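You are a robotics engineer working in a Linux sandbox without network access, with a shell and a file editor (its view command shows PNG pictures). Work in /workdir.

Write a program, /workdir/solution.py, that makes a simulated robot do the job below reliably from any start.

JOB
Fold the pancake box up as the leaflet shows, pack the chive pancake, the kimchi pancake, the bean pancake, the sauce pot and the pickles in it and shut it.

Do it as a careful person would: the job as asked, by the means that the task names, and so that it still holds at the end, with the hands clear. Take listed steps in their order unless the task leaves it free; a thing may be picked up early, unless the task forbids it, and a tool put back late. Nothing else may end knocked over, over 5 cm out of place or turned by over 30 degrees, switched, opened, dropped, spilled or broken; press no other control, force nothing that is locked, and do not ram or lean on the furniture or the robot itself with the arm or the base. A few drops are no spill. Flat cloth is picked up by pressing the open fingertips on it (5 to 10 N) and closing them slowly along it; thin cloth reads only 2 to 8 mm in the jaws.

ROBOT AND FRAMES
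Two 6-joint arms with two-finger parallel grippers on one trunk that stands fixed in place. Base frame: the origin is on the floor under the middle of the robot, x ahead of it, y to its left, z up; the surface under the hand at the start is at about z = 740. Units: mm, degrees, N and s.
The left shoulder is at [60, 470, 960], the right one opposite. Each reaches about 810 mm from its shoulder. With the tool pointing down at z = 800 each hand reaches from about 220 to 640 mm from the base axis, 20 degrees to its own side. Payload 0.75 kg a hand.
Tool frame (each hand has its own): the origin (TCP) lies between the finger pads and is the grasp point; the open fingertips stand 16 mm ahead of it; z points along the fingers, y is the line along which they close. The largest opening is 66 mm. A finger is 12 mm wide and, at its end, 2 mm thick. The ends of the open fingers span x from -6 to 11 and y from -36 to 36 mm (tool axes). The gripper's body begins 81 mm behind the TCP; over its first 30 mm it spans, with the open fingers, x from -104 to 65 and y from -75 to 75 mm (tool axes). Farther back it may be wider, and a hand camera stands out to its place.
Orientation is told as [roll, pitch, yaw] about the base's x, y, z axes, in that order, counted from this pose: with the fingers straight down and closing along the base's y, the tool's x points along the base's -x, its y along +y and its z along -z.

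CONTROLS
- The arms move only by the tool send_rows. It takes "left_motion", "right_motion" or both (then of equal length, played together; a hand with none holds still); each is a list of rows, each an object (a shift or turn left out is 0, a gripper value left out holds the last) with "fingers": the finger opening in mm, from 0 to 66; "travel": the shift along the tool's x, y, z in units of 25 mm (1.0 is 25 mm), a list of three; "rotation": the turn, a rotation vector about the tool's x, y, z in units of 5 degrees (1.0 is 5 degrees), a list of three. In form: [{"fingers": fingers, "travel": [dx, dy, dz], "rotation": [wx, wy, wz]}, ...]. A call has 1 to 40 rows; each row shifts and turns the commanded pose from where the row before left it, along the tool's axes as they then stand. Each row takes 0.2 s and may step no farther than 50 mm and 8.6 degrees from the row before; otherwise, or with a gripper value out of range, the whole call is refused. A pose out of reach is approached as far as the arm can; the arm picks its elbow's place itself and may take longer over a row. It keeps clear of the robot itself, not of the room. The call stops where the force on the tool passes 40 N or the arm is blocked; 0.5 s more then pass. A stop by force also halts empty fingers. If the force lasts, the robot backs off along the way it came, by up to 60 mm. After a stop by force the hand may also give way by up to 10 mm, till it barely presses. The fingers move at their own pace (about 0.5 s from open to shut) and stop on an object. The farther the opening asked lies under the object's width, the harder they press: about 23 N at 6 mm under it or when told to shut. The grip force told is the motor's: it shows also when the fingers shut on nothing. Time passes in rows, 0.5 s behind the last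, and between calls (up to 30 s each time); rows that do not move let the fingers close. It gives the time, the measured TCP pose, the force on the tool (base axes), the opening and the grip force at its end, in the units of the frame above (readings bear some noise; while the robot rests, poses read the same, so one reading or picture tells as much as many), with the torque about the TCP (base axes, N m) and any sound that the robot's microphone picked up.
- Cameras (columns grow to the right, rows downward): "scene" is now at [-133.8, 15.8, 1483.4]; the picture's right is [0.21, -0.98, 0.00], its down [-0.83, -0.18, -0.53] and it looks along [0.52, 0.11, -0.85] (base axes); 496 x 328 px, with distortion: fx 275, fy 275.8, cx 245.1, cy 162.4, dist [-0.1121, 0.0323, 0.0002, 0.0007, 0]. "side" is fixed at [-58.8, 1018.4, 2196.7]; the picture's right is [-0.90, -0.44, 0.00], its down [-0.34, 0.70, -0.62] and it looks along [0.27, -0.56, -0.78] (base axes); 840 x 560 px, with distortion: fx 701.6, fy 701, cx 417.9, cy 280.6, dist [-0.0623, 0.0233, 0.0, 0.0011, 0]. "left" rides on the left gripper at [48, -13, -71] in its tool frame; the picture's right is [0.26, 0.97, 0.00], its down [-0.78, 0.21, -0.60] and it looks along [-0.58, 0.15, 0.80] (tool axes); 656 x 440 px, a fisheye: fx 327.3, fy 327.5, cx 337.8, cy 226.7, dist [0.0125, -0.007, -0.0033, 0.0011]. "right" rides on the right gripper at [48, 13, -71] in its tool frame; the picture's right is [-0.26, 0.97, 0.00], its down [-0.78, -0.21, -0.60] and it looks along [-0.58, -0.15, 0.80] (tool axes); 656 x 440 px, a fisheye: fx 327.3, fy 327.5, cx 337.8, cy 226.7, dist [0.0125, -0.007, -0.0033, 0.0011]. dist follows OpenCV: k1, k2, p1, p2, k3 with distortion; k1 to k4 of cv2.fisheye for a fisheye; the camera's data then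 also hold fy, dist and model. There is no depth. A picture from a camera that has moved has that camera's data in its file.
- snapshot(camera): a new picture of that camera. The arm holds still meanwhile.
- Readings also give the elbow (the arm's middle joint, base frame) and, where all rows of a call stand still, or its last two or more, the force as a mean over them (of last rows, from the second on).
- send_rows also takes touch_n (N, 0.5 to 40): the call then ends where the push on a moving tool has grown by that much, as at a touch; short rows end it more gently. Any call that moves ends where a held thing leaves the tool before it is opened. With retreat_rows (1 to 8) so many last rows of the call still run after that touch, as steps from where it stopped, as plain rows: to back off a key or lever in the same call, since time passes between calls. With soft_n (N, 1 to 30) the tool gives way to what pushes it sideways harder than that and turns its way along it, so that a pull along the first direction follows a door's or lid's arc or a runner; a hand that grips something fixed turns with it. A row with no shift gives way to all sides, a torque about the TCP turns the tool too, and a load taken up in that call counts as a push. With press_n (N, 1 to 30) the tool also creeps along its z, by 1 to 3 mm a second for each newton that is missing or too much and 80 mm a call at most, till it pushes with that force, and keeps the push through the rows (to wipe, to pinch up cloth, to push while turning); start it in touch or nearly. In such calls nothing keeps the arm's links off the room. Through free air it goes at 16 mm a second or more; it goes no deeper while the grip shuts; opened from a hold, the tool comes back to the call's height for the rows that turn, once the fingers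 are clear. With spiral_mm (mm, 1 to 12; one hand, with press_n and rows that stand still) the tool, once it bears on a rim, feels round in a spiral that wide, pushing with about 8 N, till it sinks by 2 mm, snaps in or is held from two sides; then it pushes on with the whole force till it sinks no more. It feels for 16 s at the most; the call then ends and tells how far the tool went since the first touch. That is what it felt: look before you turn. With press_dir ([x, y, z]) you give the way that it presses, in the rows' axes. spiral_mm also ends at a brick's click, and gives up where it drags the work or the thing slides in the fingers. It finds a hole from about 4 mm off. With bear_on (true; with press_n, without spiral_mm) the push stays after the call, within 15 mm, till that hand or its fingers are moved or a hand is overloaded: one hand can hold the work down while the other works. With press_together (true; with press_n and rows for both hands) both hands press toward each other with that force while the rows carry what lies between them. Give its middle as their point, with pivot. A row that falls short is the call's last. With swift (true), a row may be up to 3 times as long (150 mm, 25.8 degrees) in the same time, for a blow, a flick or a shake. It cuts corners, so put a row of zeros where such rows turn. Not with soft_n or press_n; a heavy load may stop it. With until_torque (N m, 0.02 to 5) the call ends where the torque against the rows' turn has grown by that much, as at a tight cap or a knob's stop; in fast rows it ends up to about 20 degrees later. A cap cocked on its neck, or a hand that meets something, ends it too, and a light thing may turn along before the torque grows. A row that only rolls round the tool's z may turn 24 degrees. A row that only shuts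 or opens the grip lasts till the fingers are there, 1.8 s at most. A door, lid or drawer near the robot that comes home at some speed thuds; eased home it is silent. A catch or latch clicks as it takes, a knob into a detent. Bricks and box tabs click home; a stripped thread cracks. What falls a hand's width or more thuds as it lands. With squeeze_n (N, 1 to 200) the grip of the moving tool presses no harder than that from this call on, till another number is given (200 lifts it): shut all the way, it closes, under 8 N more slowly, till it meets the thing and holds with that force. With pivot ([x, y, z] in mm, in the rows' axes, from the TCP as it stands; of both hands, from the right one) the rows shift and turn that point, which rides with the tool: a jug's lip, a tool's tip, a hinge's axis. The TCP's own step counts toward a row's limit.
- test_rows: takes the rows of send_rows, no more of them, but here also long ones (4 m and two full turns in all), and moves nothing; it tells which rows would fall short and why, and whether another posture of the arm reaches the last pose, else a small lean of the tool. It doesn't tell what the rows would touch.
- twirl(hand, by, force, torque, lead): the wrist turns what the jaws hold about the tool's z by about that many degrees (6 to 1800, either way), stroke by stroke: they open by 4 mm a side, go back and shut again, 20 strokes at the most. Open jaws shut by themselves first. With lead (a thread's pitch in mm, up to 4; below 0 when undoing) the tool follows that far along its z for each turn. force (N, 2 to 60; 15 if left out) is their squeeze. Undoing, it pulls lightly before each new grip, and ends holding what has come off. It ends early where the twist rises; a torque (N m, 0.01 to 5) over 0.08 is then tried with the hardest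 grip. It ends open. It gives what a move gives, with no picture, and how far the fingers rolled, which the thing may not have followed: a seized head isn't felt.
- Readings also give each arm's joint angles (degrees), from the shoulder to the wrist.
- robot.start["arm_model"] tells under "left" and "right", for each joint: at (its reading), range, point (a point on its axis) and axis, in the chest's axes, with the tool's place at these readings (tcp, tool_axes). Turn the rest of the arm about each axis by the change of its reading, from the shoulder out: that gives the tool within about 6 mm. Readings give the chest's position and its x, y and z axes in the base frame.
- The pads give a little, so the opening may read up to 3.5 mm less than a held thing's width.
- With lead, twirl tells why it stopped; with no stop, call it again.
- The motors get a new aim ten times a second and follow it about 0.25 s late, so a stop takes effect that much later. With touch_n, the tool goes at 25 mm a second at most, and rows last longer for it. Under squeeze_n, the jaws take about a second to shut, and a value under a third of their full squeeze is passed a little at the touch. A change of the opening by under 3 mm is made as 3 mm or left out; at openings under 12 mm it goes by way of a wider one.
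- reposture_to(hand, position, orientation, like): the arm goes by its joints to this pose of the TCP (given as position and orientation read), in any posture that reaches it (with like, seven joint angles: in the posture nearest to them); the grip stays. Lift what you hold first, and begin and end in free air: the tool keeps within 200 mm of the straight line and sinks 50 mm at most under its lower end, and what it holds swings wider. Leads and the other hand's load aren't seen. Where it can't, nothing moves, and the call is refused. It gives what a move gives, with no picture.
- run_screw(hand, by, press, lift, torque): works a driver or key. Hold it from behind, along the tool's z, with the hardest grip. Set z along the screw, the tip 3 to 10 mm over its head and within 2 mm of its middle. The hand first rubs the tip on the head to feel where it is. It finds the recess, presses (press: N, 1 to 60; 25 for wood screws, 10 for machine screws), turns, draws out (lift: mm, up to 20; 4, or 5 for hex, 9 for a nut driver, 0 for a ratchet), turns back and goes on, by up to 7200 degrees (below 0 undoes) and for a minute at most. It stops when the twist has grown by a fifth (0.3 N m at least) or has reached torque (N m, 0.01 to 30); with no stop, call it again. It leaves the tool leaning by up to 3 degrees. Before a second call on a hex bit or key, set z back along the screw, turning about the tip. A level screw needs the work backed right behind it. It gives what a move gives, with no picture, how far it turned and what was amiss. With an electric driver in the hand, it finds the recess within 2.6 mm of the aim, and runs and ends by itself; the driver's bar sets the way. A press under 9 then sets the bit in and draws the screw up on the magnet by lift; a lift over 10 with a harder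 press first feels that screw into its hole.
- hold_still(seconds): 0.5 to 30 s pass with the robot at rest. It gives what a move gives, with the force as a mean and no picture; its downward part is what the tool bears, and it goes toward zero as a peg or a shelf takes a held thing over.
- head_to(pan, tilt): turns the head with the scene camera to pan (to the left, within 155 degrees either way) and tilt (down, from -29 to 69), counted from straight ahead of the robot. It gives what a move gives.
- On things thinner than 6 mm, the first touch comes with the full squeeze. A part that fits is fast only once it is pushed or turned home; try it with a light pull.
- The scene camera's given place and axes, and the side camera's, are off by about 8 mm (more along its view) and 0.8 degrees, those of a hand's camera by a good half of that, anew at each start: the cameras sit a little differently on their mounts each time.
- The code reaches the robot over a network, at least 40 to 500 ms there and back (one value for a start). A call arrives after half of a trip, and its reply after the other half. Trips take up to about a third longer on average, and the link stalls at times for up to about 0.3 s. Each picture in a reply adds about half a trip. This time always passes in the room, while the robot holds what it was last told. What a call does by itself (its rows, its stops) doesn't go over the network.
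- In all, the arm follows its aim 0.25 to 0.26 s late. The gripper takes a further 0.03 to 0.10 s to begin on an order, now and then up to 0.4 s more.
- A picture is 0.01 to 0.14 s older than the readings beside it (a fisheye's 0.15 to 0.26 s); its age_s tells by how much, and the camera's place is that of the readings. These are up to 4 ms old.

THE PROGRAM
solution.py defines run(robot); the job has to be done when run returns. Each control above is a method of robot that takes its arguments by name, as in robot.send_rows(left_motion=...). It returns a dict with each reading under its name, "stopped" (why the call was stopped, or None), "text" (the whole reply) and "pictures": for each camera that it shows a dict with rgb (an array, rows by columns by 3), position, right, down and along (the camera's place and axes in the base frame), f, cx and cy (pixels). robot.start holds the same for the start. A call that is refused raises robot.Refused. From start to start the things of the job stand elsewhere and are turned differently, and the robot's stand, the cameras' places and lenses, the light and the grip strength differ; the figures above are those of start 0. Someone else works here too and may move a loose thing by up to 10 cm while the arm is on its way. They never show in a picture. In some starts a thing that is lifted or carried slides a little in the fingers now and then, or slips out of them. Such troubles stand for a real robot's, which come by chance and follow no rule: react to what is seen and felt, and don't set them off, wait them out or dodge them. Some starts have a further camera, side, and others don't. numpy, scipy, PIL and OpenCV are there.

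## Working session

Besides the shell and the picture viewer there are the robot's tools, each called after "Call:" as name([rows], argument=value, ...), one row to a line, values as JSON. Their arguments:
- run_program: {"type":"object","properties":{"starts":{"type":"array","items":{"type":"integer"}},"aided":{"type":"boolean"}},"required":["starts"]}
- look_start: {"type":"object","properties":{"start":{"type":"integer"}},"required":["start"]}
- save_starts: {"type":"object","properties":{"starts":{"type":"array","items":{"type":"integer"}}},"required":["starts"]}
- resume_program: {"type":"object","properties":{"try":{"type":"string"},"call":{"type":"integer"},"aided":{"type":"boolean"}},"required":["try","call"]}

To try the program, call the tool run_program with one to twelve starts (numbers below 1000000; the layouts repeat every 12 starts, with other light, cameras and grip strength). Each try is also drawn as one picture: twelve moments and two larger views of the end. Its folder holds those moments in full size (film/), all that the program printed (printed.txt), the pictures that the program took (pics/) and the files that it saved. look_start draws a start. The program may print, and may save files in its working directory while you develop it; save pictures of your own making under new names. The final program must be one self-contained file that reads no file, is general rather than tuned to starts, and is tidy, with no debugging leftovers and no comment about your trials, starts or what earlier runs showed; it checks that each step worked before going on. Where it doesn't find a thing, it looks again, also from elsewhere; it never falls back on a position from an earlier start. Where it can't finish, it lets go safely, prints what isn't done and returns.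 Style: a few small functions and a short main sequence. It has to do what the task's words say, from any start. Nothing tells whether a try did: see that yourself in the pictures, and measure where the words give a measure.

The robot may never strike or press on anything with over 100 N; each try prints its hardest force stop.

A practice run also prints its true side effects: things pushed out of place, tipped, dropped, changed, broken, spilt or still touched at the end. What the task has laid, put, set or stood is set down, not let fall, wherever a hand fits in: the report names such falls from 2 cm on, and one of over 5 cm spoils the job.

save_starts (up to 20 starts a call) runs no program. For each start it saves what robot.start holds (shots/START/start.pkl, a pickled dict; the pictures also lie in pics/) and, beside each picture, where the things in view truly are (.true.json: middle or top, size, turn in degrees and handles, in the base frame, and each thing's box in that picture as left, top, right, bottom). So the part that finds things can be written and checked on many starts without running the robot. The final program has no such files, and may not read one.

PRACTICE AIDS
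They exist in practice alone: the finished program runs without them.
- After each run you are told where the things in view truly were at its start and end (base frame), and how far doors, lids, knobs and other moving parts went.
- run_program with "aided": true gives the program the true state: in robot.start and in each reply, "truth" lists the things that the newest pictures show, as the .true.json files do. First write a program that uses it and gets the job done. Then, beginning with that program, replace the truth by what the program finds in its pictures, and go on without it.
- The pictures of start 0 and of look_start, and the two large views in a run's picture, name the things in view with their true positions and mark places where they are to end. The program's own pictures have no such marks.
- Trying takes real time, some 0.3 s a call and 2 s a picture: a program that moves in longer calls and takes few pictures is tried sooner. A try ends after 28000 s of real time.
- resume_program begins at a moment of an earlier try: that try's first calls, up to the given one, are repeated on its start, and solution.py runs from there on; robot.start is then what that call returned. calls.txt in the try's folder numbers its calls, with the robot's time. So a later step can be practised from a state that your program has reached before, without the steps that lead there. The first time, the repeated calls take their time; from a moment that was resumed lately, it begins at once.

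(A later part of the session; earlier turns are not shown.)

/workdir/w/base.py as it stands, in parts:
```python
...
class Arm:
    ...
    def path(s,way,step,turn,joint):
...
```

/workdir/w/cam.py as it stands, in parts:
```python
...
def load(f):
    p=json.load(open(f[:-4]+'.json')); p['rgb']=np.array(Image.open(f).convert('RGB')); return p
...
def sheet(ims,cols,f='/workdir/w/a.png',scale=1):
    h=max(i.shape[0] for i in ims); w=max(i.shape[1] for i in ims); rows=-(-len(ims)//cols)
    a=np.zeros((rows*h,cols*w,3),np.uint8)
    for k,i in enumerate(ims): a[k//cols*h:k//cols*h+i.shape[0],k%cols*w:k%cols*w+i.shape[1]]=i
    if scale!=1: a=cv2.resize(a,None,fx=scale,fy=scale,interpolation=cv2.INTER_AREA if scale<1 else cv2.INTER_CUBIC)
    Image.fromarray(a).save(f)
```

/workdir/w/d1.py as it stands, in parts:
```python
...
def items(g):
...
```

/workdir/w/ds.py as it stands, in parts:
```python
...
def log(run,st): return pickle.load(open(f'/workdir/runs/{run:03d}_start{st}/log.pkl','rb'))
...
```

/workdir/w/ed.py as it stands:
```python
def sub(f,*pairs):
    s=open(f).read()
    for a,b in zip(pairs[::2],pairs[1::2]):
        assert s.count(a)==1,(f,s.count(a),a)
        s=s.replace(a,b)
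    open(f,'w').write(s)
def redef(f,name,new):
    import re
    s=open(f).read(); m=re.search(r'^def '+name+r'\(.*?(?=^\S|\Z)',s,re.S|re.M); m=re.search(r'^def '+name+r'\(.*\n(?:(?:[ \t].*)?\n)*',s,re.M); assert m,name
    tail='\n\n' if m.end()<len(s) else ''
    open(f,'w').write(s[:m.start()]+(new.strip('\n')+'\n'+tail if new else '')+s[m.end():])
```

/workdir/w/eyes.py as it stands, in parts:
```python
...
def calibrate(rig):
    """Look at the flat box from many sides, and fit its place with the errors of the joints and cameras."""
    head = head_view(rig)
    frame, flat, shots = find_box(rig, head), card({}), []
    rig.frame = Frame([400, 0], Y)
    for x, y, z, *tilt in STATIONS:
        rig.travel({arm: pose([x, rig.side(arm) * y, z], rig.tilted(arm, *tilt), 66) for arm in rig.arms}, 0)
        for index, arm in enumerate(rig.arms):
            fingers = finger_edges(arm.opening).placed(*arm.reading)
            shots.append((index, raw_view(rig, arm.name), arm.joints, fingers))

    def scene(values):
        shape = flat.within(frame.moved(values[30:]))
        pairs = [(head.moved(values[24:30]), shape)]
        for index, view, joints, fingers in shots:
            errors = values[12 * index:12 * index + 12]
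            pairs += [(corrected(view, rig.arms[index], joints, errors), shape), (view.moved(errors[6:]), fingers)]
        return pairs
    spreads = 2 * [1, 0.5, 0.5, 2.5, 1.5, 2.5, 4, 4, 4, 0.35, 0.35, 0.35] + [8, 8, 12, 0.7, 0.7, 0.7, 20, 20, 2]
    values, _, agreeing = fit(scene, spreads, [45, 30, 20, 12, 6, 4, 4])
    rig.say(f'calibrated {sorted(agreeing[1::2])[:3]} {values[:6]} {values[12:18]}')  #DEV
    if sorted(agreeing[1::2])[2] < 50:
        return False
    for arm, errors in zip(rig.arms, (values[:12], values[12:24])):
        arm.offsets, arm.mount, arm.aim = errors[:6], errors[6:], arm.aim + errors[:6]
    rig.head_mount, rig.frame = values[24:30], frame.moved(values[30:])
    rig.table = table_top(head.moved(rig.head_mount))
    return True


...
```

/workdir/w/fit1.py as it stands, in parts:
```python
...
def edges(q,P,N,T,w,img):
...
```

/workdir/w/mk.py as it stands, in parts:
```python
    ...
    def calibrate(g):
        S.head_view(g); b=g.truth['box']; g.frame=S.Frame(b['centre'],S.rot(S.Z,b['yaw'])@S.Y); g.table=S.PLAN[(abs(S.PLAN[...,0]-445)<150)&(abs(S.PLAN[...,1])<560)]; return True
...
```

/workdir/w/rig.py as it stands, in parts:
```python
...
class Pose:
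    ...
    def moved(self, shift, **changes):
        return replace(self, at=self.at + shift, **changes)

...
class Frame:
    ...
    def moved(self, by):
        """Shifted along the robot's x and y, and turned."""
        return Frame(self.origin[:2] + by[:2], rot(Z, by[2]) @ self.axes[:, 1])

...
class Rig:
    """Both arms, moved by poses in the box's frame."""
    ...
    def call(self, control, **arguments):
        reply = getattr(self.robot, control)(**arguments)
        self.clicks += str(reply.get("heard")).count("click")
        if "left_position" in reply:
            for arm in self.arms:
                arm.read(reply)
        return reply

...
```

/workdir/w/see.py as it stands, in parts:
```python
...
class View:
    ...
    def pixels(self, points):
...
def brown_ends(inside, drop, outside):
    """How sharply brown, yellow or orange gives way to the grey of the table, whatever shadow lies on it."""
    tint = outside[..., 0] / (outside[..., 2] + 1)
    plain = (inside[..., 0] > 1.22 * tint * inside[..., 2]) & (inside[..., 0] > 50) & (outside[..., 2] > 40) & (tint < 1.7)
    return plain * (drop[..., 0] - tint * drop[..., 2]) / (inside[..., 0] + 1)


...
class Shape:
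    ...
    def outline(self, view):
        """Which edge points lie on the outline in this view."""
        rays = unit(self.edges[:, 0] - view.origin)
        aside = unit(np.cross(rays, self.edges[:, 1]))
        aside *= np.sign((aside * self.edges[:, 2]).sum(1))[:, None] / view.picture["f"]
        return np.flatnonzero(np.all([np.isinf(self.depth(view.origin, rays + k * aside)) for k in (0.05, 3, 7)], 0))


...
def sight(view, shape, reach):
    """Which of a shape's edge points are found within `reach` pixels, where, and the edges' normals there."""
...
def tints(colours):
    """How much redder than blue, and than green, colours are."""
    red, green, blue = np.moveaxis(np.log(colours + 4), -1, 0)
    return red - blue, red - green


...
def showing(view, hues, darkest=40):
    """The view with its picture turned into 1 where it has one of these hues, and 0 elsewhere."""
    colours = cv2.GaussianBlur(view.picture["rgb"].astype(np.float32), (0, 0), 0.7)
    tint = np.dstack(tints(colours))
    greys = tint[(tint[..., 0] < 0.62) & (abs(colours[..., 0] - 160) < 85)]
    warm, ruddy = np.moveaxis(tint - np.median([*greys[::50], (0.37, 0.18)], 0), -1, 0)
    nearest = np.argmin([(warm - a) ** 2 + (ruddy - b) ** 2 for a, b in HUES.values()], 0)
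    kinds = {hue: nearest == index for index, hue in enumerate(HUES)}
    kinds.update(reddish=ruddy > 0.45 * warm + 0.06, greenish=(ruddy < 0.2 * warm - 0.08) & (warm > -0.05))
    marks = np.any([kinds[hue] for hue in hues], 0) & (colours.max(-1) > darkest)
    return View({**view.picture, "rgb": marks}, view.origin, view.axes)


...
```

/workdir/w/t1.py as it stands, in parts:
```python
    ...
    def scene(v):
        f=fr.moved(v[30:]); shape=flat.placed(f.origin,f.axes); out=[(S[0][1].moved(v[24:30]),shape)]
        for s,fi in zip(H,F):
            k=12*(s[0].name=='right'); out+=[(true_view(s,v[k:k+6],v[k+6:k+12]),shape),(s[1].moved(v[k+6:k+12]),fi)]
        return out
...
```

```bash
cd /workdir/w && cat steps.py dev.py mk.py build.py l0.py; ls runs 2>/dev/null | tail -3; ls ../runs | tail -15
```

```text
def start(rig):
    rig.call("head_to", pan=0, tilt=52)
    if not any(calibrate(rig) for _ in range(3)):
        raise Trouble("the hands' pictures of the box do not agree")
    rig.anchor()

STEPS = [("start", start), ("clear", clear_table), ("nside", fold_side, "near"), ("fside", fold_side, "far"),
         *[(a[0] + e[0] + "ear", lambda rig, a, e: fold_ear(rig, getattr(rig, a), e), a, e) for a in ("back", "front") for e in ENDS],
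         ("front", raise_front), ("lock", lock_front), ("back", raise_back), ("fwing", fold_wing, "far"), ("nwing", fold_wing, "near"), ("flap", fold_flap),
         *[(f.name.split()[0], pack, f) for f in FOODS], ("shut", shut)]


import pickle, base64, zlib
KEEP=globals().get('KEEP',False)
from scipy.spatial import cKDTree
np.set_printoptions(precision=1,suppress=True,linewidth=190)
SHORT=lambda n:n.replace('pancake box','').strip().replace(' ','') or 'box'
def _cub(x,y,z,d=9):
    g=np.stack(np.meshgrid(*[np.linspace(a,b,int(abs(b-a)/d)+2) for a,b in(x,y,z)],indexing='ij'),-1); m=np.ones(g.shape[:3],bool); m[1:-1,1:-1,1:-1]=0; return g[m]
BODY=np.r_[_cub((-20,20),(-77,77),(-100,-73)),_cub((20,67),(-30,30),(-93,-72)),_cub((-110,-40),(-22,22),(-138,-92)),_cub((-38,25),(-35,35),(-225,-100))]
def fingers(gap):
    out=[]
    for z in np.linspace(16.4,-73,24):
        x0=np.interp(-z,[-16.4,50,73],[-1,-26,-20]); x1=np.interp(-z,[-16.4,35,50,73],[9.3,20,29,20]); y0=(16.4-z)*.088; y1=np.interp(-z,[-16.4,10,35,57],[2,13,22,26])
        for x in np.linspace(x0,x1,7):
            out+=[(x,s*(gap/2+y0),z) for s in(1,-1)]+[(4+(x-4)*.4,s*(gap/2+y1),z) for s in(1,-1)]
    return np.array(out)
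def cloud(arm,q,gap,links=True):
    t,R=arm.forward(q); tcp=t-R@TIP; w=tcp-HAND*R[:,2]; e=arm.shoulder+UPPER*(rot(Z,q[0])@rot(Y,q[1]+CRANK))[:,2]
    F=rot(Z,q[0])@rot(Y,q[1]+q[2])
    return np.r_[BODY@R.T+tcp,_cub((-28,28),(-32,32),(0,300),15)@F.T+e],fingers(gap)@R.T+tcp
def f0(v): return ','.join(f'{x:.0f}' for x in np.round(v)+0.)
def small(v): return {**v.picture,'rgb':cv2.imencode('.jpg',v.picture['rgb'],[cv2.IMWRITE_JPEG_QUALITY,94,cv2.IMWRITE_JPEG_SAMPLING_FACTOR,0x111111])[1]},v.origin,v.axes
_hand_view=hand_view
def hand_view(rig,arm):
    v=_hand_view(rig,arm)
    if rig.step in('clear','chive','kimchi','bean','sauce','pickles'): rig.views.append(dict(n=rig.n,step=rig.step,arm=arm.name,view=small(v),true={k:(rig.mapped(np.array(t['centre'])),t['yaw']+rig.stand[2],t['centre'][2]) for k,t in rig.truth.items() if 'box' not in t['name']}))
    return v
class Dev(Rig):
    fine=0
    def __init__(s,robot):
        super().__init__(robot); s.truth={}; s.fresh=set(); s.log=[]; s.n=0; s.worst={}; s.looks=[]; s.views=[]; s.known={}; s.recent={}; s.told={}; s.stand=None; s.step=''; s.mock=type(robot).__name__=='Mock'; s.note(robot.start)
    def __getstate__(s): return {k:v for k,v in s.__dict__.items() if k not in('robot','log','looks','mock','views')}
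    def note(s,r):
        if 'truth' in r: s.fresh=set()
        for t in r.get('truth',[]):
            n=SHORT(t['name'])
            if n=='box': s.tsense=np.sign(cos(t['yaw']))
            s.truth[n]=t; s.fresh.add(n)
        if 't' in r: s.t=r['t']; s.recent={}
        if 'truth' in r: s.recent.update(s.trueangles()); s.known.update(s.recent)
        s.log.append({**{k:v for k,v in r.items() if k!='pictures' or KEEP},'n':s.n,'step':s.step,'aim':[a.aim for a in s.arms],'q':[a.joints+a.offsets for a in s.arms]})
        for l in r.get('text','').split('\n'):
            if l and not l.startswith(('t:','left','right','chest','head','stopped','taken','stops so')) and 'picture' not in l and s.n>6: s.out('   ',s.n,l)
    def call(s,control,**k):
        if (type(s.robot).__name__=='Mock'): s.robot.rig=s
        r=super().call(control,**k); s.n+=1; s.note(r)
        if r.get('stopped'): s.out('  STOP',s.n,r['stopped'][:90])
        return r
    def low(s,key,v,lim):
        if v<lim: s.worst[key]=min(v,s.worst.get(key,1e9))
    def play(s,plans,wait=1,**k):
        if (type(s.robot).__name__=='Mock'):
          for i in range(max(map(len,plans.values()))):
            cl=[]
            for a in s.arms:
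                q,gap,_=plans[a][min(i,len(plans[a])-1)] if a in plans else (a.aim,a.gap,0)
                b,f=cloud(a,q,gap); c=np.r_[b,f]; cl.append(c); n='B' if a is s.back else 'F'
                if a not in plans: continue
                s.low(n+'reach',600-np.linalg.norm(a.wrist(*a.forward(q))),15); s.low(n+'q2',70-q[1],4); s.low(n+'q4',175-abs(q[3]),15); s.low(n+'q5',min(126-q[4],q[4]+105),6); s.low(n+'q6',175-abs(q[5]),10); s.low(n+'sing',abs(q[4]),6)
                s.low(n+'table',b[:,2].min()-740,15); s.low(n+'plat',np.hypot(np.maximum(c[:,0]-175,0),np.maximum(c[:,2]-833,0)).min(),45)
                s.low(n+'card',cKDTree(s.frame.world(walls(s.angles))).query(b)[0].min(),10)
                s.low(n+'leaf',np.min(np.where((abs(c[:,1])<330)&(c[:,2]<1020),615+(c[:,2]-740)*.4-c[:,0],99)),10)
            s.low('hands',cKDTree(cl[0]).query(cl[1],distance_upper_bound=40)[0].min(),25)
        if s.fine and not s.mock:
            n=max(map(len,plans.values()))
            for i in range(0,n,s.fine): super().play({a:p[i:i+s.fine] or p[-1:] for a,p in plans.items()},wait*(i+s.fine>=n),**k)
            return
        return super().play(plans,wait,**k)
    def anchor(s):
        if not s.truth: return
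        b=s.truth['box']; s.stand=(s.frame.origin.copy(),np.array(b['centre']),atan(-s.frame.axes[0,1],s.frame.axes[1,1])-b['yaw'])
    def mapped(s,c): return s.stand[0]+rot(Z,s.stand[2])@(c-s.stand[1])*[1,1,0]
    def trueframe(s):
        b=s.truth['box']; return Frame(s.mapped(b['centre']),rot(Z,b['yaw']+s.stand[2])@Y)
    def trueangles(s):
        out={}
        for k in s.fresh:
            if 'now' in s.truth[k]:
                n=s.truth[k]['name'][12:].replace('lid ','').replace(' wall','').replace('wall ','')
                for a,b in(('far','right' if s.tsense>0 else 'left'),('near','left' if s.tsense>0 else 'right')): n=n.replace(b,a)
                out[n]=s.truth[k]['now']
        return out
    def before(s): s.prior=(s.frame.origin,s.frame.axes[:,1]),dict(s.angles)
    def truly(s,views,unsure,agree=None):
        if s.mock: s.say('look') if s.worst else None; return 999
        if agree is None: s.before()
        rec=dict(step=s.step,n=s.n,views=[small(v) for v in views],unsure=unsure,agree=agree,prior=s.prior[0],angles=s.prior[1],got=((s.frame.origin,s.frame.axes[:,1]),dict(s.angles)),q=[(a.joints+a.offsets,a.opening) for a in s.arms]); s.looks.append(rec)
        if agree is None: return
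        seen=s.recent if s.truth else {}
        s.say(f'look[{agree}] '+' '.join(f'{k}={v:.0f}'+(f'/{seen[k]:.0f}' if k in seen else '') for k,v in s.angles.items() if k in unsure or k=='back' and 'lid' in unsure or k not in('top','inner') and abs(v-seen.get(k,v))>4))
        if not s.truth: return agree
        f=s.trueframe(); rec.update(frame=(f.origin,f.axes[:,1]),true=dict(s.known),seen=dict(s.recent),truth=dict(s.truth))
        if np.linalg.norm(f.origin-s.frame.origin)>5: s.out('  WRONG frame')
        for k in unsure:
            if k!='lid' and abs(seen.get(k,s.angles[k])-s.angles[k])>6: s.out('  WRONG',k)
        return agree
    def say(s,tag,arm=None):
        o=[f'{s.n} {tag}']
        if arm: a,r=s.aimed(arm),s.reached(arm); o+=['e',f0(r.at-a.at),'P',f0(a.push),'F',f0(arm.force@s.frame.axes),f'g{arm.opening:.0f}']
        if s.stand:
            f=s.trueframe(); d=[*s.frame.local(f.origin)[:2],atan(*(f.axes[:,0]@s.frame.axes)[1::-1]),s.truth['box']['tilt']]
            if max(map(abs,d))>1.5 and not s.mock: o+=['box',f0(d)]
        if s.worst: o+=['!!',s.step]+[f'{k}:{v:.0f}' for k,v in s.worst.items()]
        s.worst={}; s.out(*o)
    def out(s,*o):
        if s.mock: print(*o)
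        else: print(*o,file=open('notes.txt','a'))
    def mark(s,name):
        s.say(f'== {name} t={s.t:.0f}'); pickle.dump((s.n,{**s.__getstate__(),'arms':[a.__dict__ for a in s.arms],'frame':s.frame.__dict__,'foods':{f.name:v for f,v in s.foods.items()},'packed':[f.name for f in s.packed]}),open(f'ck_{name}.pkl','wb'))
def run(robot):
    g=Dev(robot); todo=STEPS
    if RESUME:
        name,blob=RESUME; d=pickle.loads(zlib.decompress(base64.b64decode(blob)))[1]
        for a,v in zip(g.arms,d.pop('arms')): a.__dict__.update(v)
        g.frame.__dict__.update(d.pop('frame')); g.__dict__.update(d); g.foods={f:g.foods[f.name] for f in FOODS if f.name in g.foods}; g.packed=[f for f in FOODS if f.name in g.packed]; todo=STEPS[[f[0] for f in STEPS].index(name)+1:]
    try:
        for name,f,*args in todo:
            g.step=name; f(g,*args); g.mark(name)
            if name==UNTIL: break
    except Trouble as e: g.say(f'TROUBLE {e}'); print(g.step,'TROUBLE',e); g.let_go()
    finally: pickle.dump(g.log,open('log.pkl','wb')); pickle.dump(g.looks,open('looks.pkl','wb')); pickle.dump(g.views,open('views.pkl','wb'))
# mk.py steps.py [resume=run:name] [until=name] [dry=7,0]
import zlib,sys,base64,glob,pickle,os
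a=dict(x.split('=') for x in sys.argv[2:]); res=None
if 'resume' in a:
    r,n=a['resume'].split(':'); f=glob.glob(f'/workdir/runs/{r}*/ck_{n}.pkl')[0]; res=(n,base64.b64encode(zlib.compress(open(f,'rb').read()))); print('resume',f.split('/')[-2],'call',pickle.load(open(f,'rb'))[0])
src=''.join(open(f).read() for f in ['core.py','rig.py','box.py','see.py','room.py','eyes.py','fold.py','pack.py',*sys.argv[1].split('+'),'dev.py'])+f'\nRESUME={res!r}\nUNTIL={a.get("until")!r}\n'
open('../solution.py','w').write(src)
if 'dry' in a:
    sys.path.insert(0,'/workdir'); import solution as S, numpy as np, json
    os.makedirs('/tmp/dry',exist_ok=True); os.chdir('/tmp/dry')
    class Mock:
        rig=None; wide=2
        class Refused(Exception): pass
        def __init__(s,i):
            s.start=pickle.load(open(f'/workdir/shots/{i}/start.pkl','rb')); s.start['truth']=json.load(open(f'/workdir/shots/{i}/pics/000_scene.true.json'))['things']; s.r={k:v for k,v in s.start.items() if k not in('pictures','text')}; s.r['stopped']=None
        def put(s,a,q,gap):
            t,R=a.forward(q); s.r.update({a.name+'_position':t-R@S.TIP,a.name+'_orientation':S.Rotation.from_matrix(R@S.DOWN).as_euler('xyz',degrees=True),a.name+'_joint angles':np.insert(q*a.signs,2,0),a.name+'_opening':gap,a.name+'_grip_force':3*(gap>a.gap)})
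        def send_rows(s,**k):
            if 'squeeze_n' in k: s.wide=46 if k['squeeze_n']<20 else 2
            for a in s.rig.arms:
                s.put(a,a.aim-a.offsets,max(a.gap,s.wide))
                for r in k.get(a.name+'_motion',[]):
                    s.r['t']+=.2
                    if np.linalg.norm(r['travel'])>2 or np.linalg.norm(r['rotation'])>1.72: print('REFUSED',s.rig.n,np.linalg.norm(r['travel'])*25,np.linalg.norm(r['rotation'])*5)
            return dict(s.r,heard='click'*int(min(a.push[2] for a in s.rig.arms)<-25))
        def reposture_to(s,hand,position,orientation,like):
            return dict(s.r)
        def __getattr__(s,n): return lambda **k:dict(s.r)
    def calibrate(g):
        S.head_view(g); b=g.truth['box']; g.frame=S.Frame(b['centre'],S.rot(S.Z,b['yaw'])@S.Y); g.table=S.PLAN[(abs(S.PLAN[...,0]-445)<150)&(abs(S.PLAN[...,1])<560)]; return True
    def spot(g,food,floor=0,beside=0):
        t=g.truth[S.SHORT(food.name)]
        if g.step=='clear' and g.n<13+int(a.get('long',0)): return None
        return (*g.foods.get(food,(np.array([*t['centre'][:2],740.]),t['yaw'])),0)
    S.share_seen=lambda *a:1; S.examine=lambda *a:99; S.calibrate=calibrate; S.spot=spot; S.hand_view=lambda g,arm:g; S.raw_view=lambda g,c:S.View({},S.X,S.DOWN)
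    for i in eval('np.r_['+a['dry']+']'): print('--- start',i); S.run(Mock(i))
import re
head='''"""Fold the pancake box, pack the three pancakes and the two pots in it, and shut it."""\n'''
src=head+''.join(open(f+'.py').read() for f in 'core rig box see eyes fold pack main'.split())
src=''.join(l for l in src.splitlines(True) if not l.rstrip().endswith('#DEV'))
open('../solution.py','w').write(src); compile(src,'s','exec'); print(len(src.splitlines()),'lines; longest',max(map(len,src.splitlines())))
from ds import *
for f in('core','rig','box','see','eyes'): exec(compile(open(f+'.py').read(),f+'.py','exec'))
def big(v): return View(v[0] if v[0]['rgb'].ndim==3 else {**v[0],'rgb':cv2.imdecode(v[0]['rgb'],1)},*v[1:])
def views(run,st): return {k['n']:{**k,'view':big(k['view'])} for k in pickle.load(open(f'../runs/{run:03d}_start{st}/views.pkl','rb'))}
def looks(run,st):
    K=pickle.load(open(f'../runs/{run:03d}_start{st}/looks.pkl','rb'))
    for k in K: k['views']=[big(v) for v in k['views']]; k['prior']=Frame(*k['prior']); k['frame']=Frame(*k['frame']) if 'frame' in k else k['prior']
    return {k['n']:k for k in K}
def crop(v,c,w=110,px=330):
    g=np.stack(np.meshgrid(*[np.linspace(-1,1,px)*w]*2),-1); return np.uint8(v.colours(v.pixels(c)-g))
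053_start133
053_start134
053_start135
053_start136
053_start137
053_start138
053_start139
053_start140
053_start141
053_start142
053_start143
054_start120
054_start134
054_start138
054_start141
```

```bash
cd /workdir/w && export OMP_NUM_THREADS=1 && ls ../runs/053_start132/pics | head -60; cat ds.py; cat > t20.py <<'E'
from l0 import *
import glob,os
def tab(f):
    c=cv2.GaussianBlur(cv2.imread(f)[...,::-1].astype(np.float32),(0,0),1.5)
    w,r=tints(c); m=(c[...,0]>90)&(c[...,0]<250)
    h,e=np.histogram(w[m],np.arange(-.3,1.6,.04)); h=np.convolve(h,[1,2,1],'same')
    pk=[(round(e[i]+.02,2),int(100*h[i]/h.sum()*3)) for i in range(1,len(h)-1) if h[i]>h[i-1] and h[i]>=h[i+1] and h[i]>.02*h.sum()]
    return ' '.join(f'{a:.2f}({b})' for a,b in pk)
for st in range(132,144):
    fs=sorted(glob.glob(f'../runs/053_start{st}/pics/*.png'))
    o=[]
    for cam in('left','right'):
        g=[f for f in fs if cam in f]
        o.append(tab(g[1]) if len(g)>1 else '')
    print(st,' | '.join(o))
E
python3 t20.py
```

```text
000_left.json
000_left.png
000_right.json
000_right.png
000_scene.json
000_scene.png
000_side.json
000_side.png
007_scene.json
007_scene.png
010_left.json
010_left.png
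011_right.json
011_right.png
013_left.json
013_left.png
014_right.json
014_right.png
017_left.json
017_left.png
018_right.json
018_right.png
020_left.json
020_left.png
021_right.json
021_right.png
024_left.json
024_left.png
025_right.json
025_right.png
027_left.json
027_left.png
028_right.json
028_right.png
031_left.json
031_left.png
032_right.json
032_right.png
035_left.json
035_left.png
036_right.json
036_right.png
040_scene.json
040_scene.png
043_left.json
043_left.png
044_right.json
044_right.png
046_left.json
046_left.png
047_right.json
047_right.png
050_left.json
050_left.png
051_right.json
051_right.png
053_left.json
053_left.png
054_right.json
054_right.png
import pickle,glob,numpy as np,cv2,sys,time
from PIL import Image
np.set_printoptions(precision=1,suppress=True,linewidth=190)
def log(run,st): return pickle.load(open(f'/workdir/runs/{run:03d}_start{st}/log.pkl','rb'))
def sheet(ims,cols,f='/workdir/w/a.png',scale=1):
    h=max(i.shape[0] for i in ims); w=max(i.shape[1] for i in ims); rows=-(-len(ims)//cols)
    a=np.zeros((rows*h,cols*w,3),np.uint8)
    for k,i in enumerate(ims): a[k//cols*h:k//cols*h+i.shape[0],k%cols*w:k%cols*w+i.shape[1]]=i if i.ndim==3 else i[...,None]
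    if scale!=1: a=cv2.resize(a,None,fx=scale,fy=scale,interpolation=cv2.INTER_AREA if scale<1 else cv2.INTER_CUBIC)
    Image.fromarray(a).save(f)
def truths(L): return {t['name']:t for r in L for t in r.get('truth',[])}
132 0.52(20) 0.96(90) | 0.44(25) 0.92(74)
133 0.44(23) 0.92(83) | 0.40(19) 0.84(99)
134 0.40(21) 0.88(99) | 0.52(36) 0.96(73)
135 0.40(46) 0.84(60) | 0.40(19) 0.84(79)
136 0.40(31) 0.84(78) | 0.40(24) 0.88(76)
137 0.48(36) 0.92(64) | 0.36(17) 0.84(67)
138 0.40(53) 0.84(52) | 0.40(14) 0.88(82)
139 0.44(25) 0.88(93) | 0.44(42) 0.88(43)
140 0.36(39) 0.80(67) | 0.40(15) 0.84(81)
141 0.40(43) 0.88(41) | 0.32(15) 0.80(88)
142 0.40(21) 0.84(94) | 0.40(49) 0.88(42)
143 0.40(21) 0.88(97) | 0.40(38) 0.88(71)
```

```bash
cd /workdir/w && export OMP_NUM_THREADS=1 && cat > t20.py <<'E'
from l0 import *
import glob,os,re
def tab(f):
    c=cv2.GaussianBlur(cv2.imread(f)[...,::-1].astype(np.float32),(0,0),1.5)
    w,r=tints(c); m=(c[...,0]>90)&(c[...,0]<250)&(w<.68)
    return np.median(w[m]),np.median(r[m]),np.median(c[...,0][m])
D={}
for d in sorted(glob.glob('../runs/*_start*'))+glob.glob('../shots/*'):
    st=int(re.findall(r'\d+',d)[-1])
    if st in D or not os.path.exists(d+'/pics/000_left.png'): continue
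    D[st]=[tab(f'{d}/pics/000_{c}.png') for c in('left','right','scene')]
A=np.array(list(D.values())); print(len(A))
np.set_printoptions(precision=2)
for i in range(3): print(np.percentile(A[:,i],[0,5,50,95,100],axis=0).T, A[:,i].std(0))
E
python3 t20.py; cat l3.py; ls *.py | tr '\n' ' '
```

```text
56
[[  0.21   0.29   0.37   0.44   0.46]
 [  0.1    0.13   0.18   0.22   0.25]
 [130.58 137.76 155.24 176.63 197.2 ]] [ 0.05  0.03 13.93]
[[  0.25   0.3    0.39   0.45   0.5 ]
 [  0.11   0.13   0.19   0.23   0.26]
 [156.9  163.85 191.23 210.05 212.11]] [ 0.05  0.03 13.29]
[[  0.22   0.29   0.38   0.45   0.55]
 [  0.1    0.14   0.19   0.23   0.28]
 [114.17 122.27 143.57 154.06 156.13]] [ 0.05  0.03 10.45]
from l0 import *
class G: pass
from multiprocessing import Pool
def one(a):
  run,st=a; out=[]; E=[]; C=[]
  for n,k in looks(run,st).items():
    if k.get('agree') is None or len(sys.argv)>3 and not eval(sys.argv[3]): continue
    g=G(); g.frame,g.angles=k['prior'],dict(k['angles']); V=k['views']; t=time.time(); U=k['unsure']
    c=examine(g,V,U); f=k['frame']; e=np.r_[f.local(g.frame.origin)[:2],atan(*(g.frame.axes[:,0]@f.axes)[1::-1])]; seen=k.get('seen',{}); E.append(e); C.append(c//len(V))
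    bad=[m for m,v in g.angles.items() if m not in('top','inner') and seen.get(m,0)>-5 and abs(v-seen.get(m,v))>(3 if m in U else 7)]
    if bad or (abs(e)>[2.5,2.5,1]).any() or c<50*len(V): out.append(f"{st} {n} {k['step']} {c} {e} "+' '.join(f'{m}={g.angles[m]:.0f}/{seen[m]:.0f}' for m in bad))
  return '\n'.join(out[:9]+[f'{st} n={len(E)} bad={len(out)} mean {np.mean(E,0)} sd {np.std(E,0)} agree {sorted(C)[:4]}']) if E else ''
print(*Pool(2).map(one,[(int(sys.argv[1]),s) for s in eval('np.r_['+sys.argv[2]+']')]),sep='\n')
base.py box.py build.py cam.py core.py d1.py dev.py ds.py e1.py e2.py e3.py e4.py e5.py e6.py e7.py e8.py e9.py ed.py eyes.py fing.py fit0.py fit1.py fit2.py fit3.py fit4.py fold.py l0.py l1.py l2.py l3.py lF.py lay.py lb.py lf.py lg.py lh.py lib0.py lk.py lk2.py lp.py lq.py lr.py lu.py lv.py ly.py main.py mk.py pack.py prof.py rig.py rig_old.py room.py s1.py s2.py s2_closing_ok.py scan.py see.py steps.py t1.py t10.py t2.py t20.py t3.py t4.py t5.py t6.py t7.py t8.py t9.py tune.py v.py x1.py x2.py x3.py 
```

```bash
cd /workdir/w && export OMP_NUM_THREADS=1 && python3 - <<'E'
from ed import *
sub('see.py','(tint < 1.7)','(tint < 2)','tint[..., 0] < 0.62','tint[..., 0] < 0.66')
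E
cat ../runs/053_start132/pics/010_left.json | head -c 700; echo; cat > t21.py <<'E'
# replay the calibration of a run offline
from l0 import *
import json,os
class Replay:
    class Refused(Exception): pass
    def __init__(s,run,st): s.L=log(run,st); s.d=f'../runs/{run:03d}_start{st}/pics/'; s.start=s.L[0]; s.n=0; s.pics=[f for f in sorted(glob.glob(s.d+'*.png')) if '/000_' not in f]
    def __getattr__(s,name):
        def f(**k):
            s.n+=1; r=dict(s.L[s.n])
            if name=='snapshot':
                p=s.pics.pop(0); assert k['camera'] in p
                r['pictures']={k['camera']:{**json.load(open(p[:-3]+'json')),'rgb':cv2.imread(p)[...,::-1].copy()}}
            return r
        return f
Rig.say=lambda s,t,*a:print(t,flush=True)
def one(a):
    g=Rig(Replay(*a)); g.call('head_to'); print(a,end=' '); calibrate(g)
if __name__=='__main__':
    from multiprocessing import Pool
    Pool(2).map(one,[(int(sys.argv[1]),int(s)) for s in eval('np.r_['+sys.argv[2]+']')])
E
time python3 t21.py 53 132:144
```

```text
{"position": [297.4, 187.6, 912.9], "right": [0.503, 0.8517, -0.1472], "down": [0.696, -0.2981, 0.6532], "along": [0.5124, -0.431, -0.7427], "f": 327.3, "cx": 337.8, "cy": 226.7, "fy": 327.5, "dist": [0.0125, -0.007, -0.0033, 0.0011], "model": "fisheye", "age_s": 0.185}
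(53, 134) calibrated [63, 67, 74] [-0.8 -0.1  0.1  2.   0.1 -0.2] [-0.1  0.  -0.1 -0.3  1.9  0.7]
(53, 132) calibrated [6, 29, 34] [ 0.5 -0.   0.1 -0.8  1.1  1.7] [ 0.   0.1  0.   2.2  0.6 -1.5]
(53, 135) calibrated [86, 91, 95] [ 1.2 -0.1 -0.1 -2.8 -0.4  0.8] [-0.7 -0.3  0.3  1.6 -1.1  0.9]
(53, 133) calibrated [81, 85, 85] [-0.6 -0.1 -0.2 -0.8 -0.3  2.6] [ 0.2  0.   0.2 -2.5  2.   1.8]
(53, 136) calibrated [84, 89, 92] [-1.6 -0.  -0.1  2.8 -2.4  1.7] [ 0.  -0.   0.1 -0.6 -0.1  0.2]
(53, 138) calibrated [68, 73, 79] [ 1.6 -0.1  0.2 -3.8 -0.3  1.2] [-0.6 -0.5  0.2  2.4 -0.5 -0. ]
(53, 137) calibrated [109, 115, 118] [ 1.1 -0.1  0.2 -1.4  0.8  0.8] [-0.9 -0.2  0.2  3.1 -1.2 -1.5]
(53, 139) calibrated [93, 111, 111] [ 0.2  0.2 -0.3 -0.3 -0.  -2.5] [ 0.8  0.  -0.1 -1.9 -0.5 -0.9]
(53, 140) calibrated [86, 108, 111] [ 0.3 -0.  -0.1 -0.6 -0.7  1.5] [ 1.1  0.1 -0.2 -2.2 -2.9  1.3]
(53, 142) calibrated [84, 105, 108] [ 0.1 -0.1  0.2 -0.3  0.5 -5.5] [-1.  -0.1 -0.1  1.9  2.2  2.9]
(53, 141) calibrated [103, 103, 107] [-0.1  0.  -0.2 -0.5 -0.2 -0.1] [ 0.8  0.2 -0.1 -3.2  0.2  0.9]
(53, 143) calibrated [82, 95, 96] [-1.4 -0.1 -0.   1.7 -2.2 -2. ] [-1.1 -0.1 -0.   1.3  0.8  3.6]
real	0m27.864s
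user	0m49.412s
sys	0m0.424s
```

```bash
cd /workdir/w && export OMP_NUM_THREADS=1 && cat > t22.py <<'E'
import l0
from t21 import *
_fit=l0.fit; rec=[]
def fit(scene,*a):
    r=_fit(scene,*a); rec.append((scene,r)); return r
l0.fit=fit
one((53,int(sys.argv[1]))); scene,(v,d,ag)=rec[-1]; print(ag[0],ag[1::2],ag[2::2]); print(v)
ims=[]
for view,shape in scene(v)[1::2]:
    im=view.picture['rgb'].copy(); ch=shape.outline(view)
    for p in view.pixels(shape.edges[ch,0]): cv2.circle(im,tuple(np.int32(p)),2,(0,0,255),-1)
    for p in sight(view,shape,4)[1]: cv2.circle(im,tuple(np.int32(p)),2,(0,255,0),-1)
    ims.append(im)
o=np.argsort(ag[1::2])[:4]; print(o); sheet([ims[i] for i in o],2)
E
python3 t22.py 132
```

```text
(53, 132) calibrated [6, 29, 34] [ 0.5 -0.   0.1 -0.8  1.1  1.7] [ 0.   0.1  0.   2.2  0.6 -1.5]
158 [107, 6, 87, 56, 93, 107, 108, 65, 121, 39, 115, 29, 139, 53, 106, 34] [55, 24, 60, 26, 32, 21, 49, 20, 54, 12, 57, 21, 46, 21, 49, 26]
[ 0.5 -0.   0.1 -0.8  1.1  1.7 -6.7 -2.4  7.7  0.  -0.1 -0.2  0.   0.1  0.   2.2  0.6 -1.5 -1.6  3.2  6.1  0.   0.1 -0.2  1.2  2.1 -5.1 -0.2  0.1  0.1 -8.  -7.7 -0.2]
[ 1 11 15  9]
```

View /workdir/w/a.png

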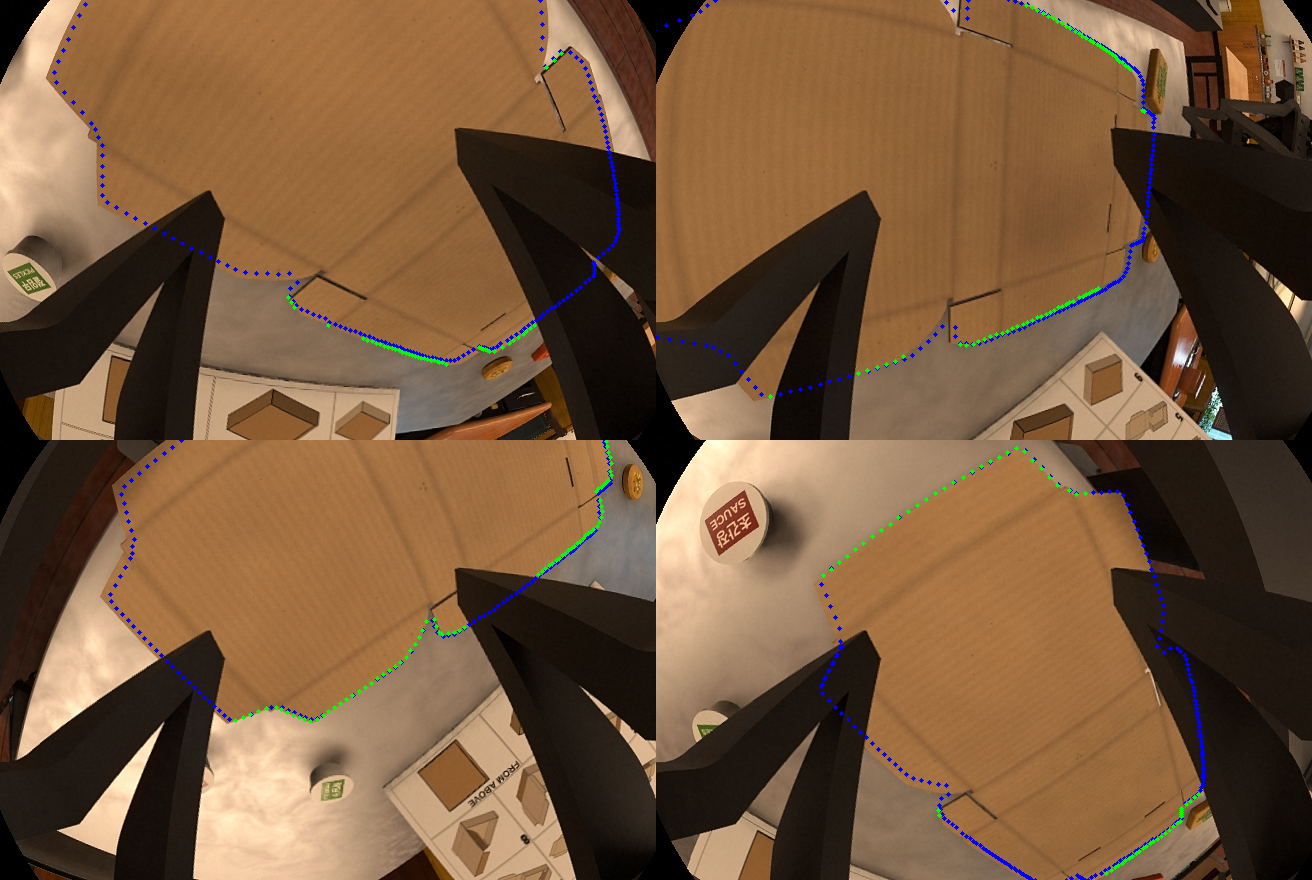

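```bash
cd /workdir/w && export OMP_NUM_THREADS=1 && cat >> t22.py <<'E'
ims=[]
for view,shape in scene(v)[2::2][:4]:
    im=view.picture['rgb'].copy(); ch=shape.outline(view)
    for p in view.pixels(shape.edges[ch,0]): cv2.circle(im,tuple(np.int32(p)),2,(0,0,255),-1)
    for p in sight(view,shape,12)[1]: cv2.circle(im,tuple(np.int32(p)),2,(0,255,0),-1)
    ims.append(im); print({k:x for k,x in view.picture.items() if k in('f','fy','cx','cy','dist')})
sheet(ims,2)
E
python3 t22.py 132 | tail -4; for s in 133 134 138; do cat ../runs/053_start$s/pics/000_right.json | cut -c130-; echo; done
```

```text
{'f': 327.3, 'cx': 337.8, 'cy': 226.7, 'fy': 327.5, 'dist': [0.0125, -0.007, -0.0033, 0.0011]}
{'f': 327.3, 'cx': 337.8, 'cy': 226.7, 'fy': 327.5, 'dist': [0.0125, -0.007, -0.0033, 0.0011]}
{'f': 327.3, 'cx': 337.8, 'cy': 226.7, 'fy': 327.5, 'dist': [0.0125, -0.007, -0.0033, 0.0011]}
{'f': 327.3, 'cx': 337.8, 'cy': 226.7, 'fy': 327.5, 'dist': [0.0125, -0.007, -0.0033, 0.0011]}
573, -0.8062], "f": 327.3, "cx": 337.8, "cy": 226.7, "fy": 327.5, "dist": [0.0125, -0.007, -0.0033, 0.0011], "model": "fisheye", "age_s": 0.213}

1602, -0.8052], "f": 327.3, "cx": 337.8, "cy": 226.7, "fy": 327.5, "dist": [0.0125, -0.007, -0.0033, 0.0011], "model": "fisheye", "age_s": 0.224}

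92, -0.8061], "f": 327.3, "cx": 337.8, "cy": 226.7, "fy": 327.5, "dist": [0.0125, -0.007, -0.0033, 0.0011], "model": "fisheye", "age_s": 0.202}
```

View /workdir/w/a.png

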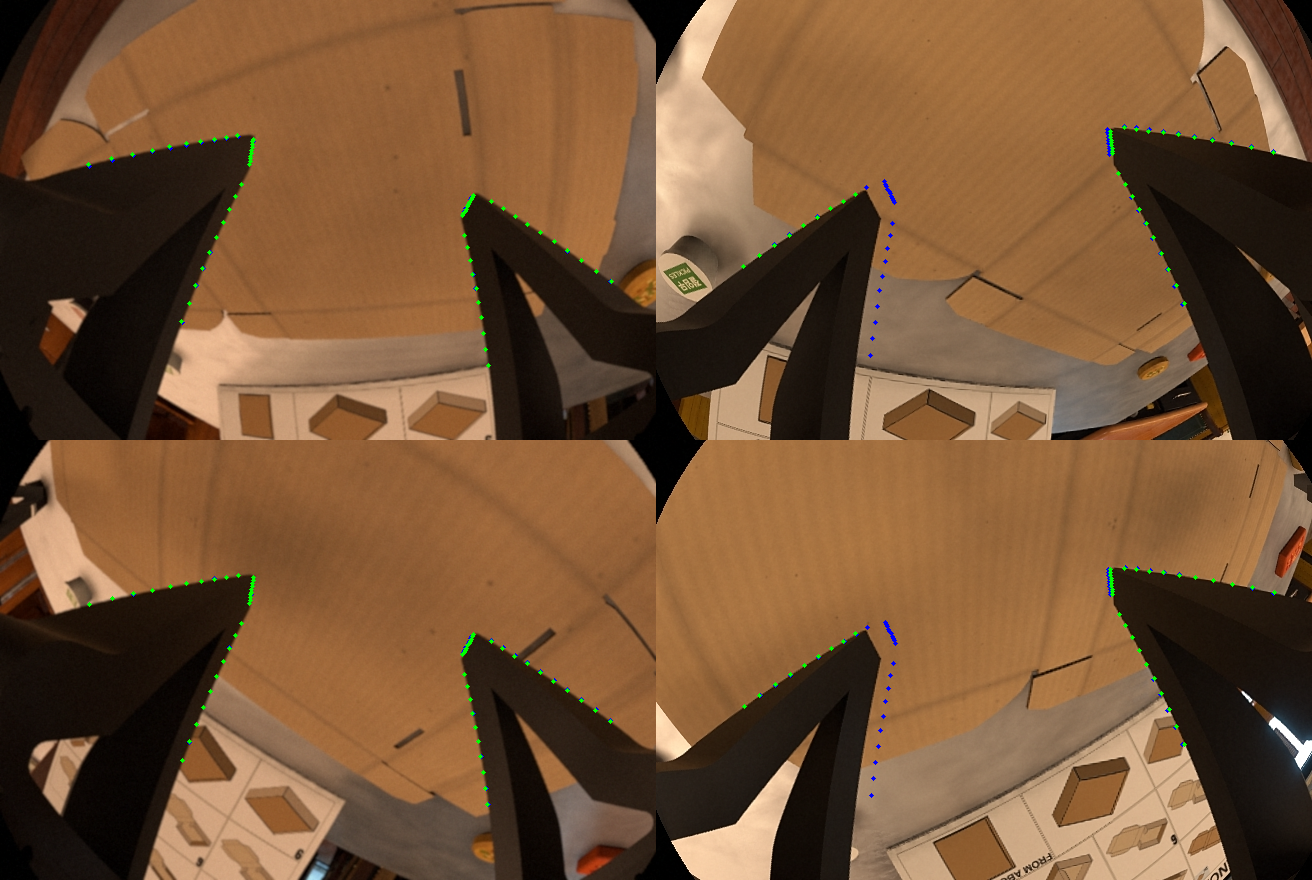

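```bash
cd /workdir/w && export OMP_NUM_THREADS=1 && python3 - <<'E'
from ed import *
sub('eyes.py','2.5, 4, 4, 4, 0.35','2.5, 4, 4, 7, 0.35',"{values[:6]} {values[12:18]}","{min(agreeing[2::2])} {values[:9]} {values[12:21]}")
E
python3 t21.py 53 132:144; ls ../runs | grep -E "^0(4[6-9]|5[0-2])" | tr '\n' ' '
```

```text
(53, 134) calibrated [63, 67, 76] 9 [-0.8 -0.1  0.1  2.   0.1 -0.3  2.9 -3.8 -2.8] [-0.1  0.  -0.1 -0.3  1.9  0.7  0.3  1.5 -4. ]
(53, 132) calibrated [73, 87, 96] 28 [ 0.5 -0.1  0.2 -0.8  1.2  1.7 -6.7 -2.4  7.8] [-0.9 -0.1 -0.1  2.7  1.3 -2.6  0.3  0.2 14.4]
(53, 135) calibrated [86, 91, 95] 36 [ 1.2 -0.1 -0.1 -2.8 -0.4  0.8  1.8 -4.7  1. ] [-0.7 -0.3  0.3  1.6 -1.1  0.9  0.4  1.8 -2.4]
(53, 133) calibrated [81, 85, 85] 32 [-0.6 -0.1 -0.2 -0.8 -0.3  2.6 -0.4 -3.2  4.7] [ 0.2  0.   0.2 -2.5  2.   1.8  2.1  1.5  9.6]
(53, 136) calibrated [84, 88, 92] 10 [-1.6 -0.  -0.1  2.8 -2.4  1.7  4.   0.2 -1.9] [ 0.  -0.   0.1 -0.6 -0.1  0.2 -5.9  3.3  4. ]
(53, 138) calibrated [64, 72, 73] 36 [ 1.6 -0.1  0.2 -3.8 -0.3  1.3  0.9 -1.8  9.3] [-0.6 -0.5  0.2  2.4 -0.5 -0.   5.   3.9  2.5]
(53, 137) calibrated [110, 115, 118] 38 [ 1.1 -0.1  0.2 -1.4  0.8  0.8  0.6 -0.5 -1.9] [-0.9 -0.2  0.2  3.1 -1.2 -1.5  2.1  4.2 -2.2]
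(53, 139) calibrated [93, 110, 110] 25 [ 0.2  0.2 -0.3 -0.3 -0.  -2.5 -0.6 -3.4  8.2] [ 0.8  0.  -0.1 -1.9 -0.5 -0.9 -1.   0.7  2.3]
(53, 140) calibrated [85, 108, 111] 44 [ 0.3 -0.  -0.1 -0.6 -0.7  1.5  1.2 -3.8 -4.6] [ 1.1  0.1 -0.2 -2.2 -2.9  1.3  2.7 -2.8  1.8]
(53, 142) calibrated [84, 105, 109] 38 [ 0.1 -0.1  0.2 -0.3  0.5 -5.5 -0.1 -6.9 -3.9] [-1.  -0.1 -0.1  1.9  2.2  2.9  3.4 -2.1 -4.1]
(53, 141) calibrated [100, 103, 106] 37 [-0.1  0.1 -0.2 -0.5 -0.2 -0.1 -2.1 -0.2 -6. ] [ 0.8  0.2 -0.1 -3.2  0.2  0.9 -1.4 -3.4 -0.6]
(53, 143) calibrated [82, 94, 96] 40 [-1.4 -0.1 -0.   1.7 -2.2 -2.   0.4 -0.6 -7.2] [-1.1 -0.1 -0.   1.3  0.8  3.6 -1.9  4.2 -0.7]
046_start110 047_start110 048_start120 048_start121 048_start123 048_start124 048_start128 048_start129 049_start123 049_start129 051_start128 052_start124 
```

```bash
cd /workdir/w && export OMP_NUM_THREADS=1 && python3 - <<'E'
from ed import *
sub('eyes.py','2.5, 4, 4, 7, 0.35','2.5, 5, 5, 10, 0.35',"spreads, [45, 30, 20, 12, 6, 4, 4]","spreads, [50, 40, 30, 20, 15, 10, 6, 4, 4]")
E
cat > t23.py <<'E'
import l0
from t21 import *
_raw=l0.raw_view
def job(a):
    st,d=a
    l0.raw_view=lambda g,c:_raw(g,c).moved(np.r_[-np.array(d),0,0,0]*(c!='scene'))
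    print(d,end=' '); one((53,st))
from multiprocessing import Pool
Pool(2).map(job,[(132,(0,0,0)),(132,(0,0,6)),(132,(-5,5,4)),(132,(8,-6,4)),(134,(6,-6,-12)),(134,(0,0,22)),(136,(-5,6,14)),(138,(5,5,10)),(143,(-6,6,-12)),(142,(6,-5,-14)),(133,(8,8,8)),(133,(-9,-6,8))],1)
E
time python3 t23.py
```

```text
(0, 0, 6) (53, 132) calibrated [73, 87, 96] 28 [ 0.5 -0.1  0.2 -0.8  1.2  1.7 -6.8 -2.4 13.8] [-0.9 -0.1 -0.1  2.7  1.3 -2.6  0.3  0.2 20.5]
(0, 0, 0) (53, 132) calibrated [74, 87, 96] 29 [ 0.5 -0.1  0.2 -0.8  1.2  1.7 -6.8 -2.4  7.8] [-0.9 -0.1 -0.1  2.7  1.3 -2.6  0.3  0.2 14.5]
(8, -6, 4) (53, 132) calibrated [73, 87, 96] 27 [ 0.5 -0.1  0.2 -0.8  1.2  1.8  1.2 -8.4 11.8] [-0.9 -0.1 -0.1  2.7  1.3 -2.6  8.3 -5.8 18.5]
(-5, 5, 4) (53, 132) calibrated [73, 87, 96] 29 [  0.5  -0.1   0.2  -0.8   1.2   1.7 -11.7   2.6  11.8] [-0.9 -0.1 -0.1  2.7  1.3 -2.6 -4.7  5.1 18.5]
(6, -6, -12) (53, 134) calibrated [63, 66, 72] 10 [ -0.7  -0.1   0.1   1.9   0.1  -0.2   8.9  -9.7 -14.8] [ -0.1   0.   -0.1  -0.3   1.9   0.7   6.3  -4.4 -16. ]
(0, 0, 22) (53, 134) calibrated [63, 69, 78] 8 [-0.8 -0.1  0.1  2.   0.1 -0.3  2.9 -3.7 19.1] [-0.1  0.  -0.1 -0.3  1.9  0.7  0.3  1.6 17.9]
(-5, 6, 14) (53, 136) calibrated [85, 91, 92] 10 [-1.6 -0.  -0.1  2.8 -2.4  1.7 -0.9  6.2 12.1] [  0.1  -0.    0.1  -0.6  -0.1   0.2 -10.9   9.2  18. ]
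(5, 5, 10) (53, 138) calibrated [59, 71, 73] 36 [ 1.6 -0.1  0.2 -3.7 -0.3  1.3  5.8  3.1 19.3] [-0.6 -0.5  0.2  2.4 -0.5 -0.  10.   8.9 12.5]
(-6, 6, -12) (53, 143) calibrated [81, 94, 96] 40 [ -1.4  -0.1  -0.    1.7  -2.2  -2.   -5.5   5.4 -19.2] [ -1.1  -0.1  -0.    1.3   0.8   3.6  -7.8  10.2 -12.6]
(6, -5, -14) (53, 142) calibrated [84, 105, 108] 38 [  0.1  -0.1   0.2  -0.3   0.5  -5.5   5.8 -11.9 -17.8] [ -1.   -0.1  -0.1   1.9   2.2   2.9   9.4  -7.1 -18.1]
(8, 8, 8) (53, 133) calibrated [12, 15, 28] 2 [ 0.7 -0.1 -0.2 -0.7 -0.2  2.7  7.5  4.7 12.7] [ 0.8 -0.1  0.  -2.3  0.7 -0.6  0.8  4.1  3.7]
(-9, -6, 8) (53, 133) calibrated [82, 85, 85] 29 [-0.6 -0.1 -0.2 -0.8 -0.3  2.5 -9.3 -9.1 12.5] [ 0.2  0.   0.2 -2.5  2.1  1.7 -6.7 -4.3 17.5]
real	0m32.291s
user	0m59.433s
sys	0m0.244s
```

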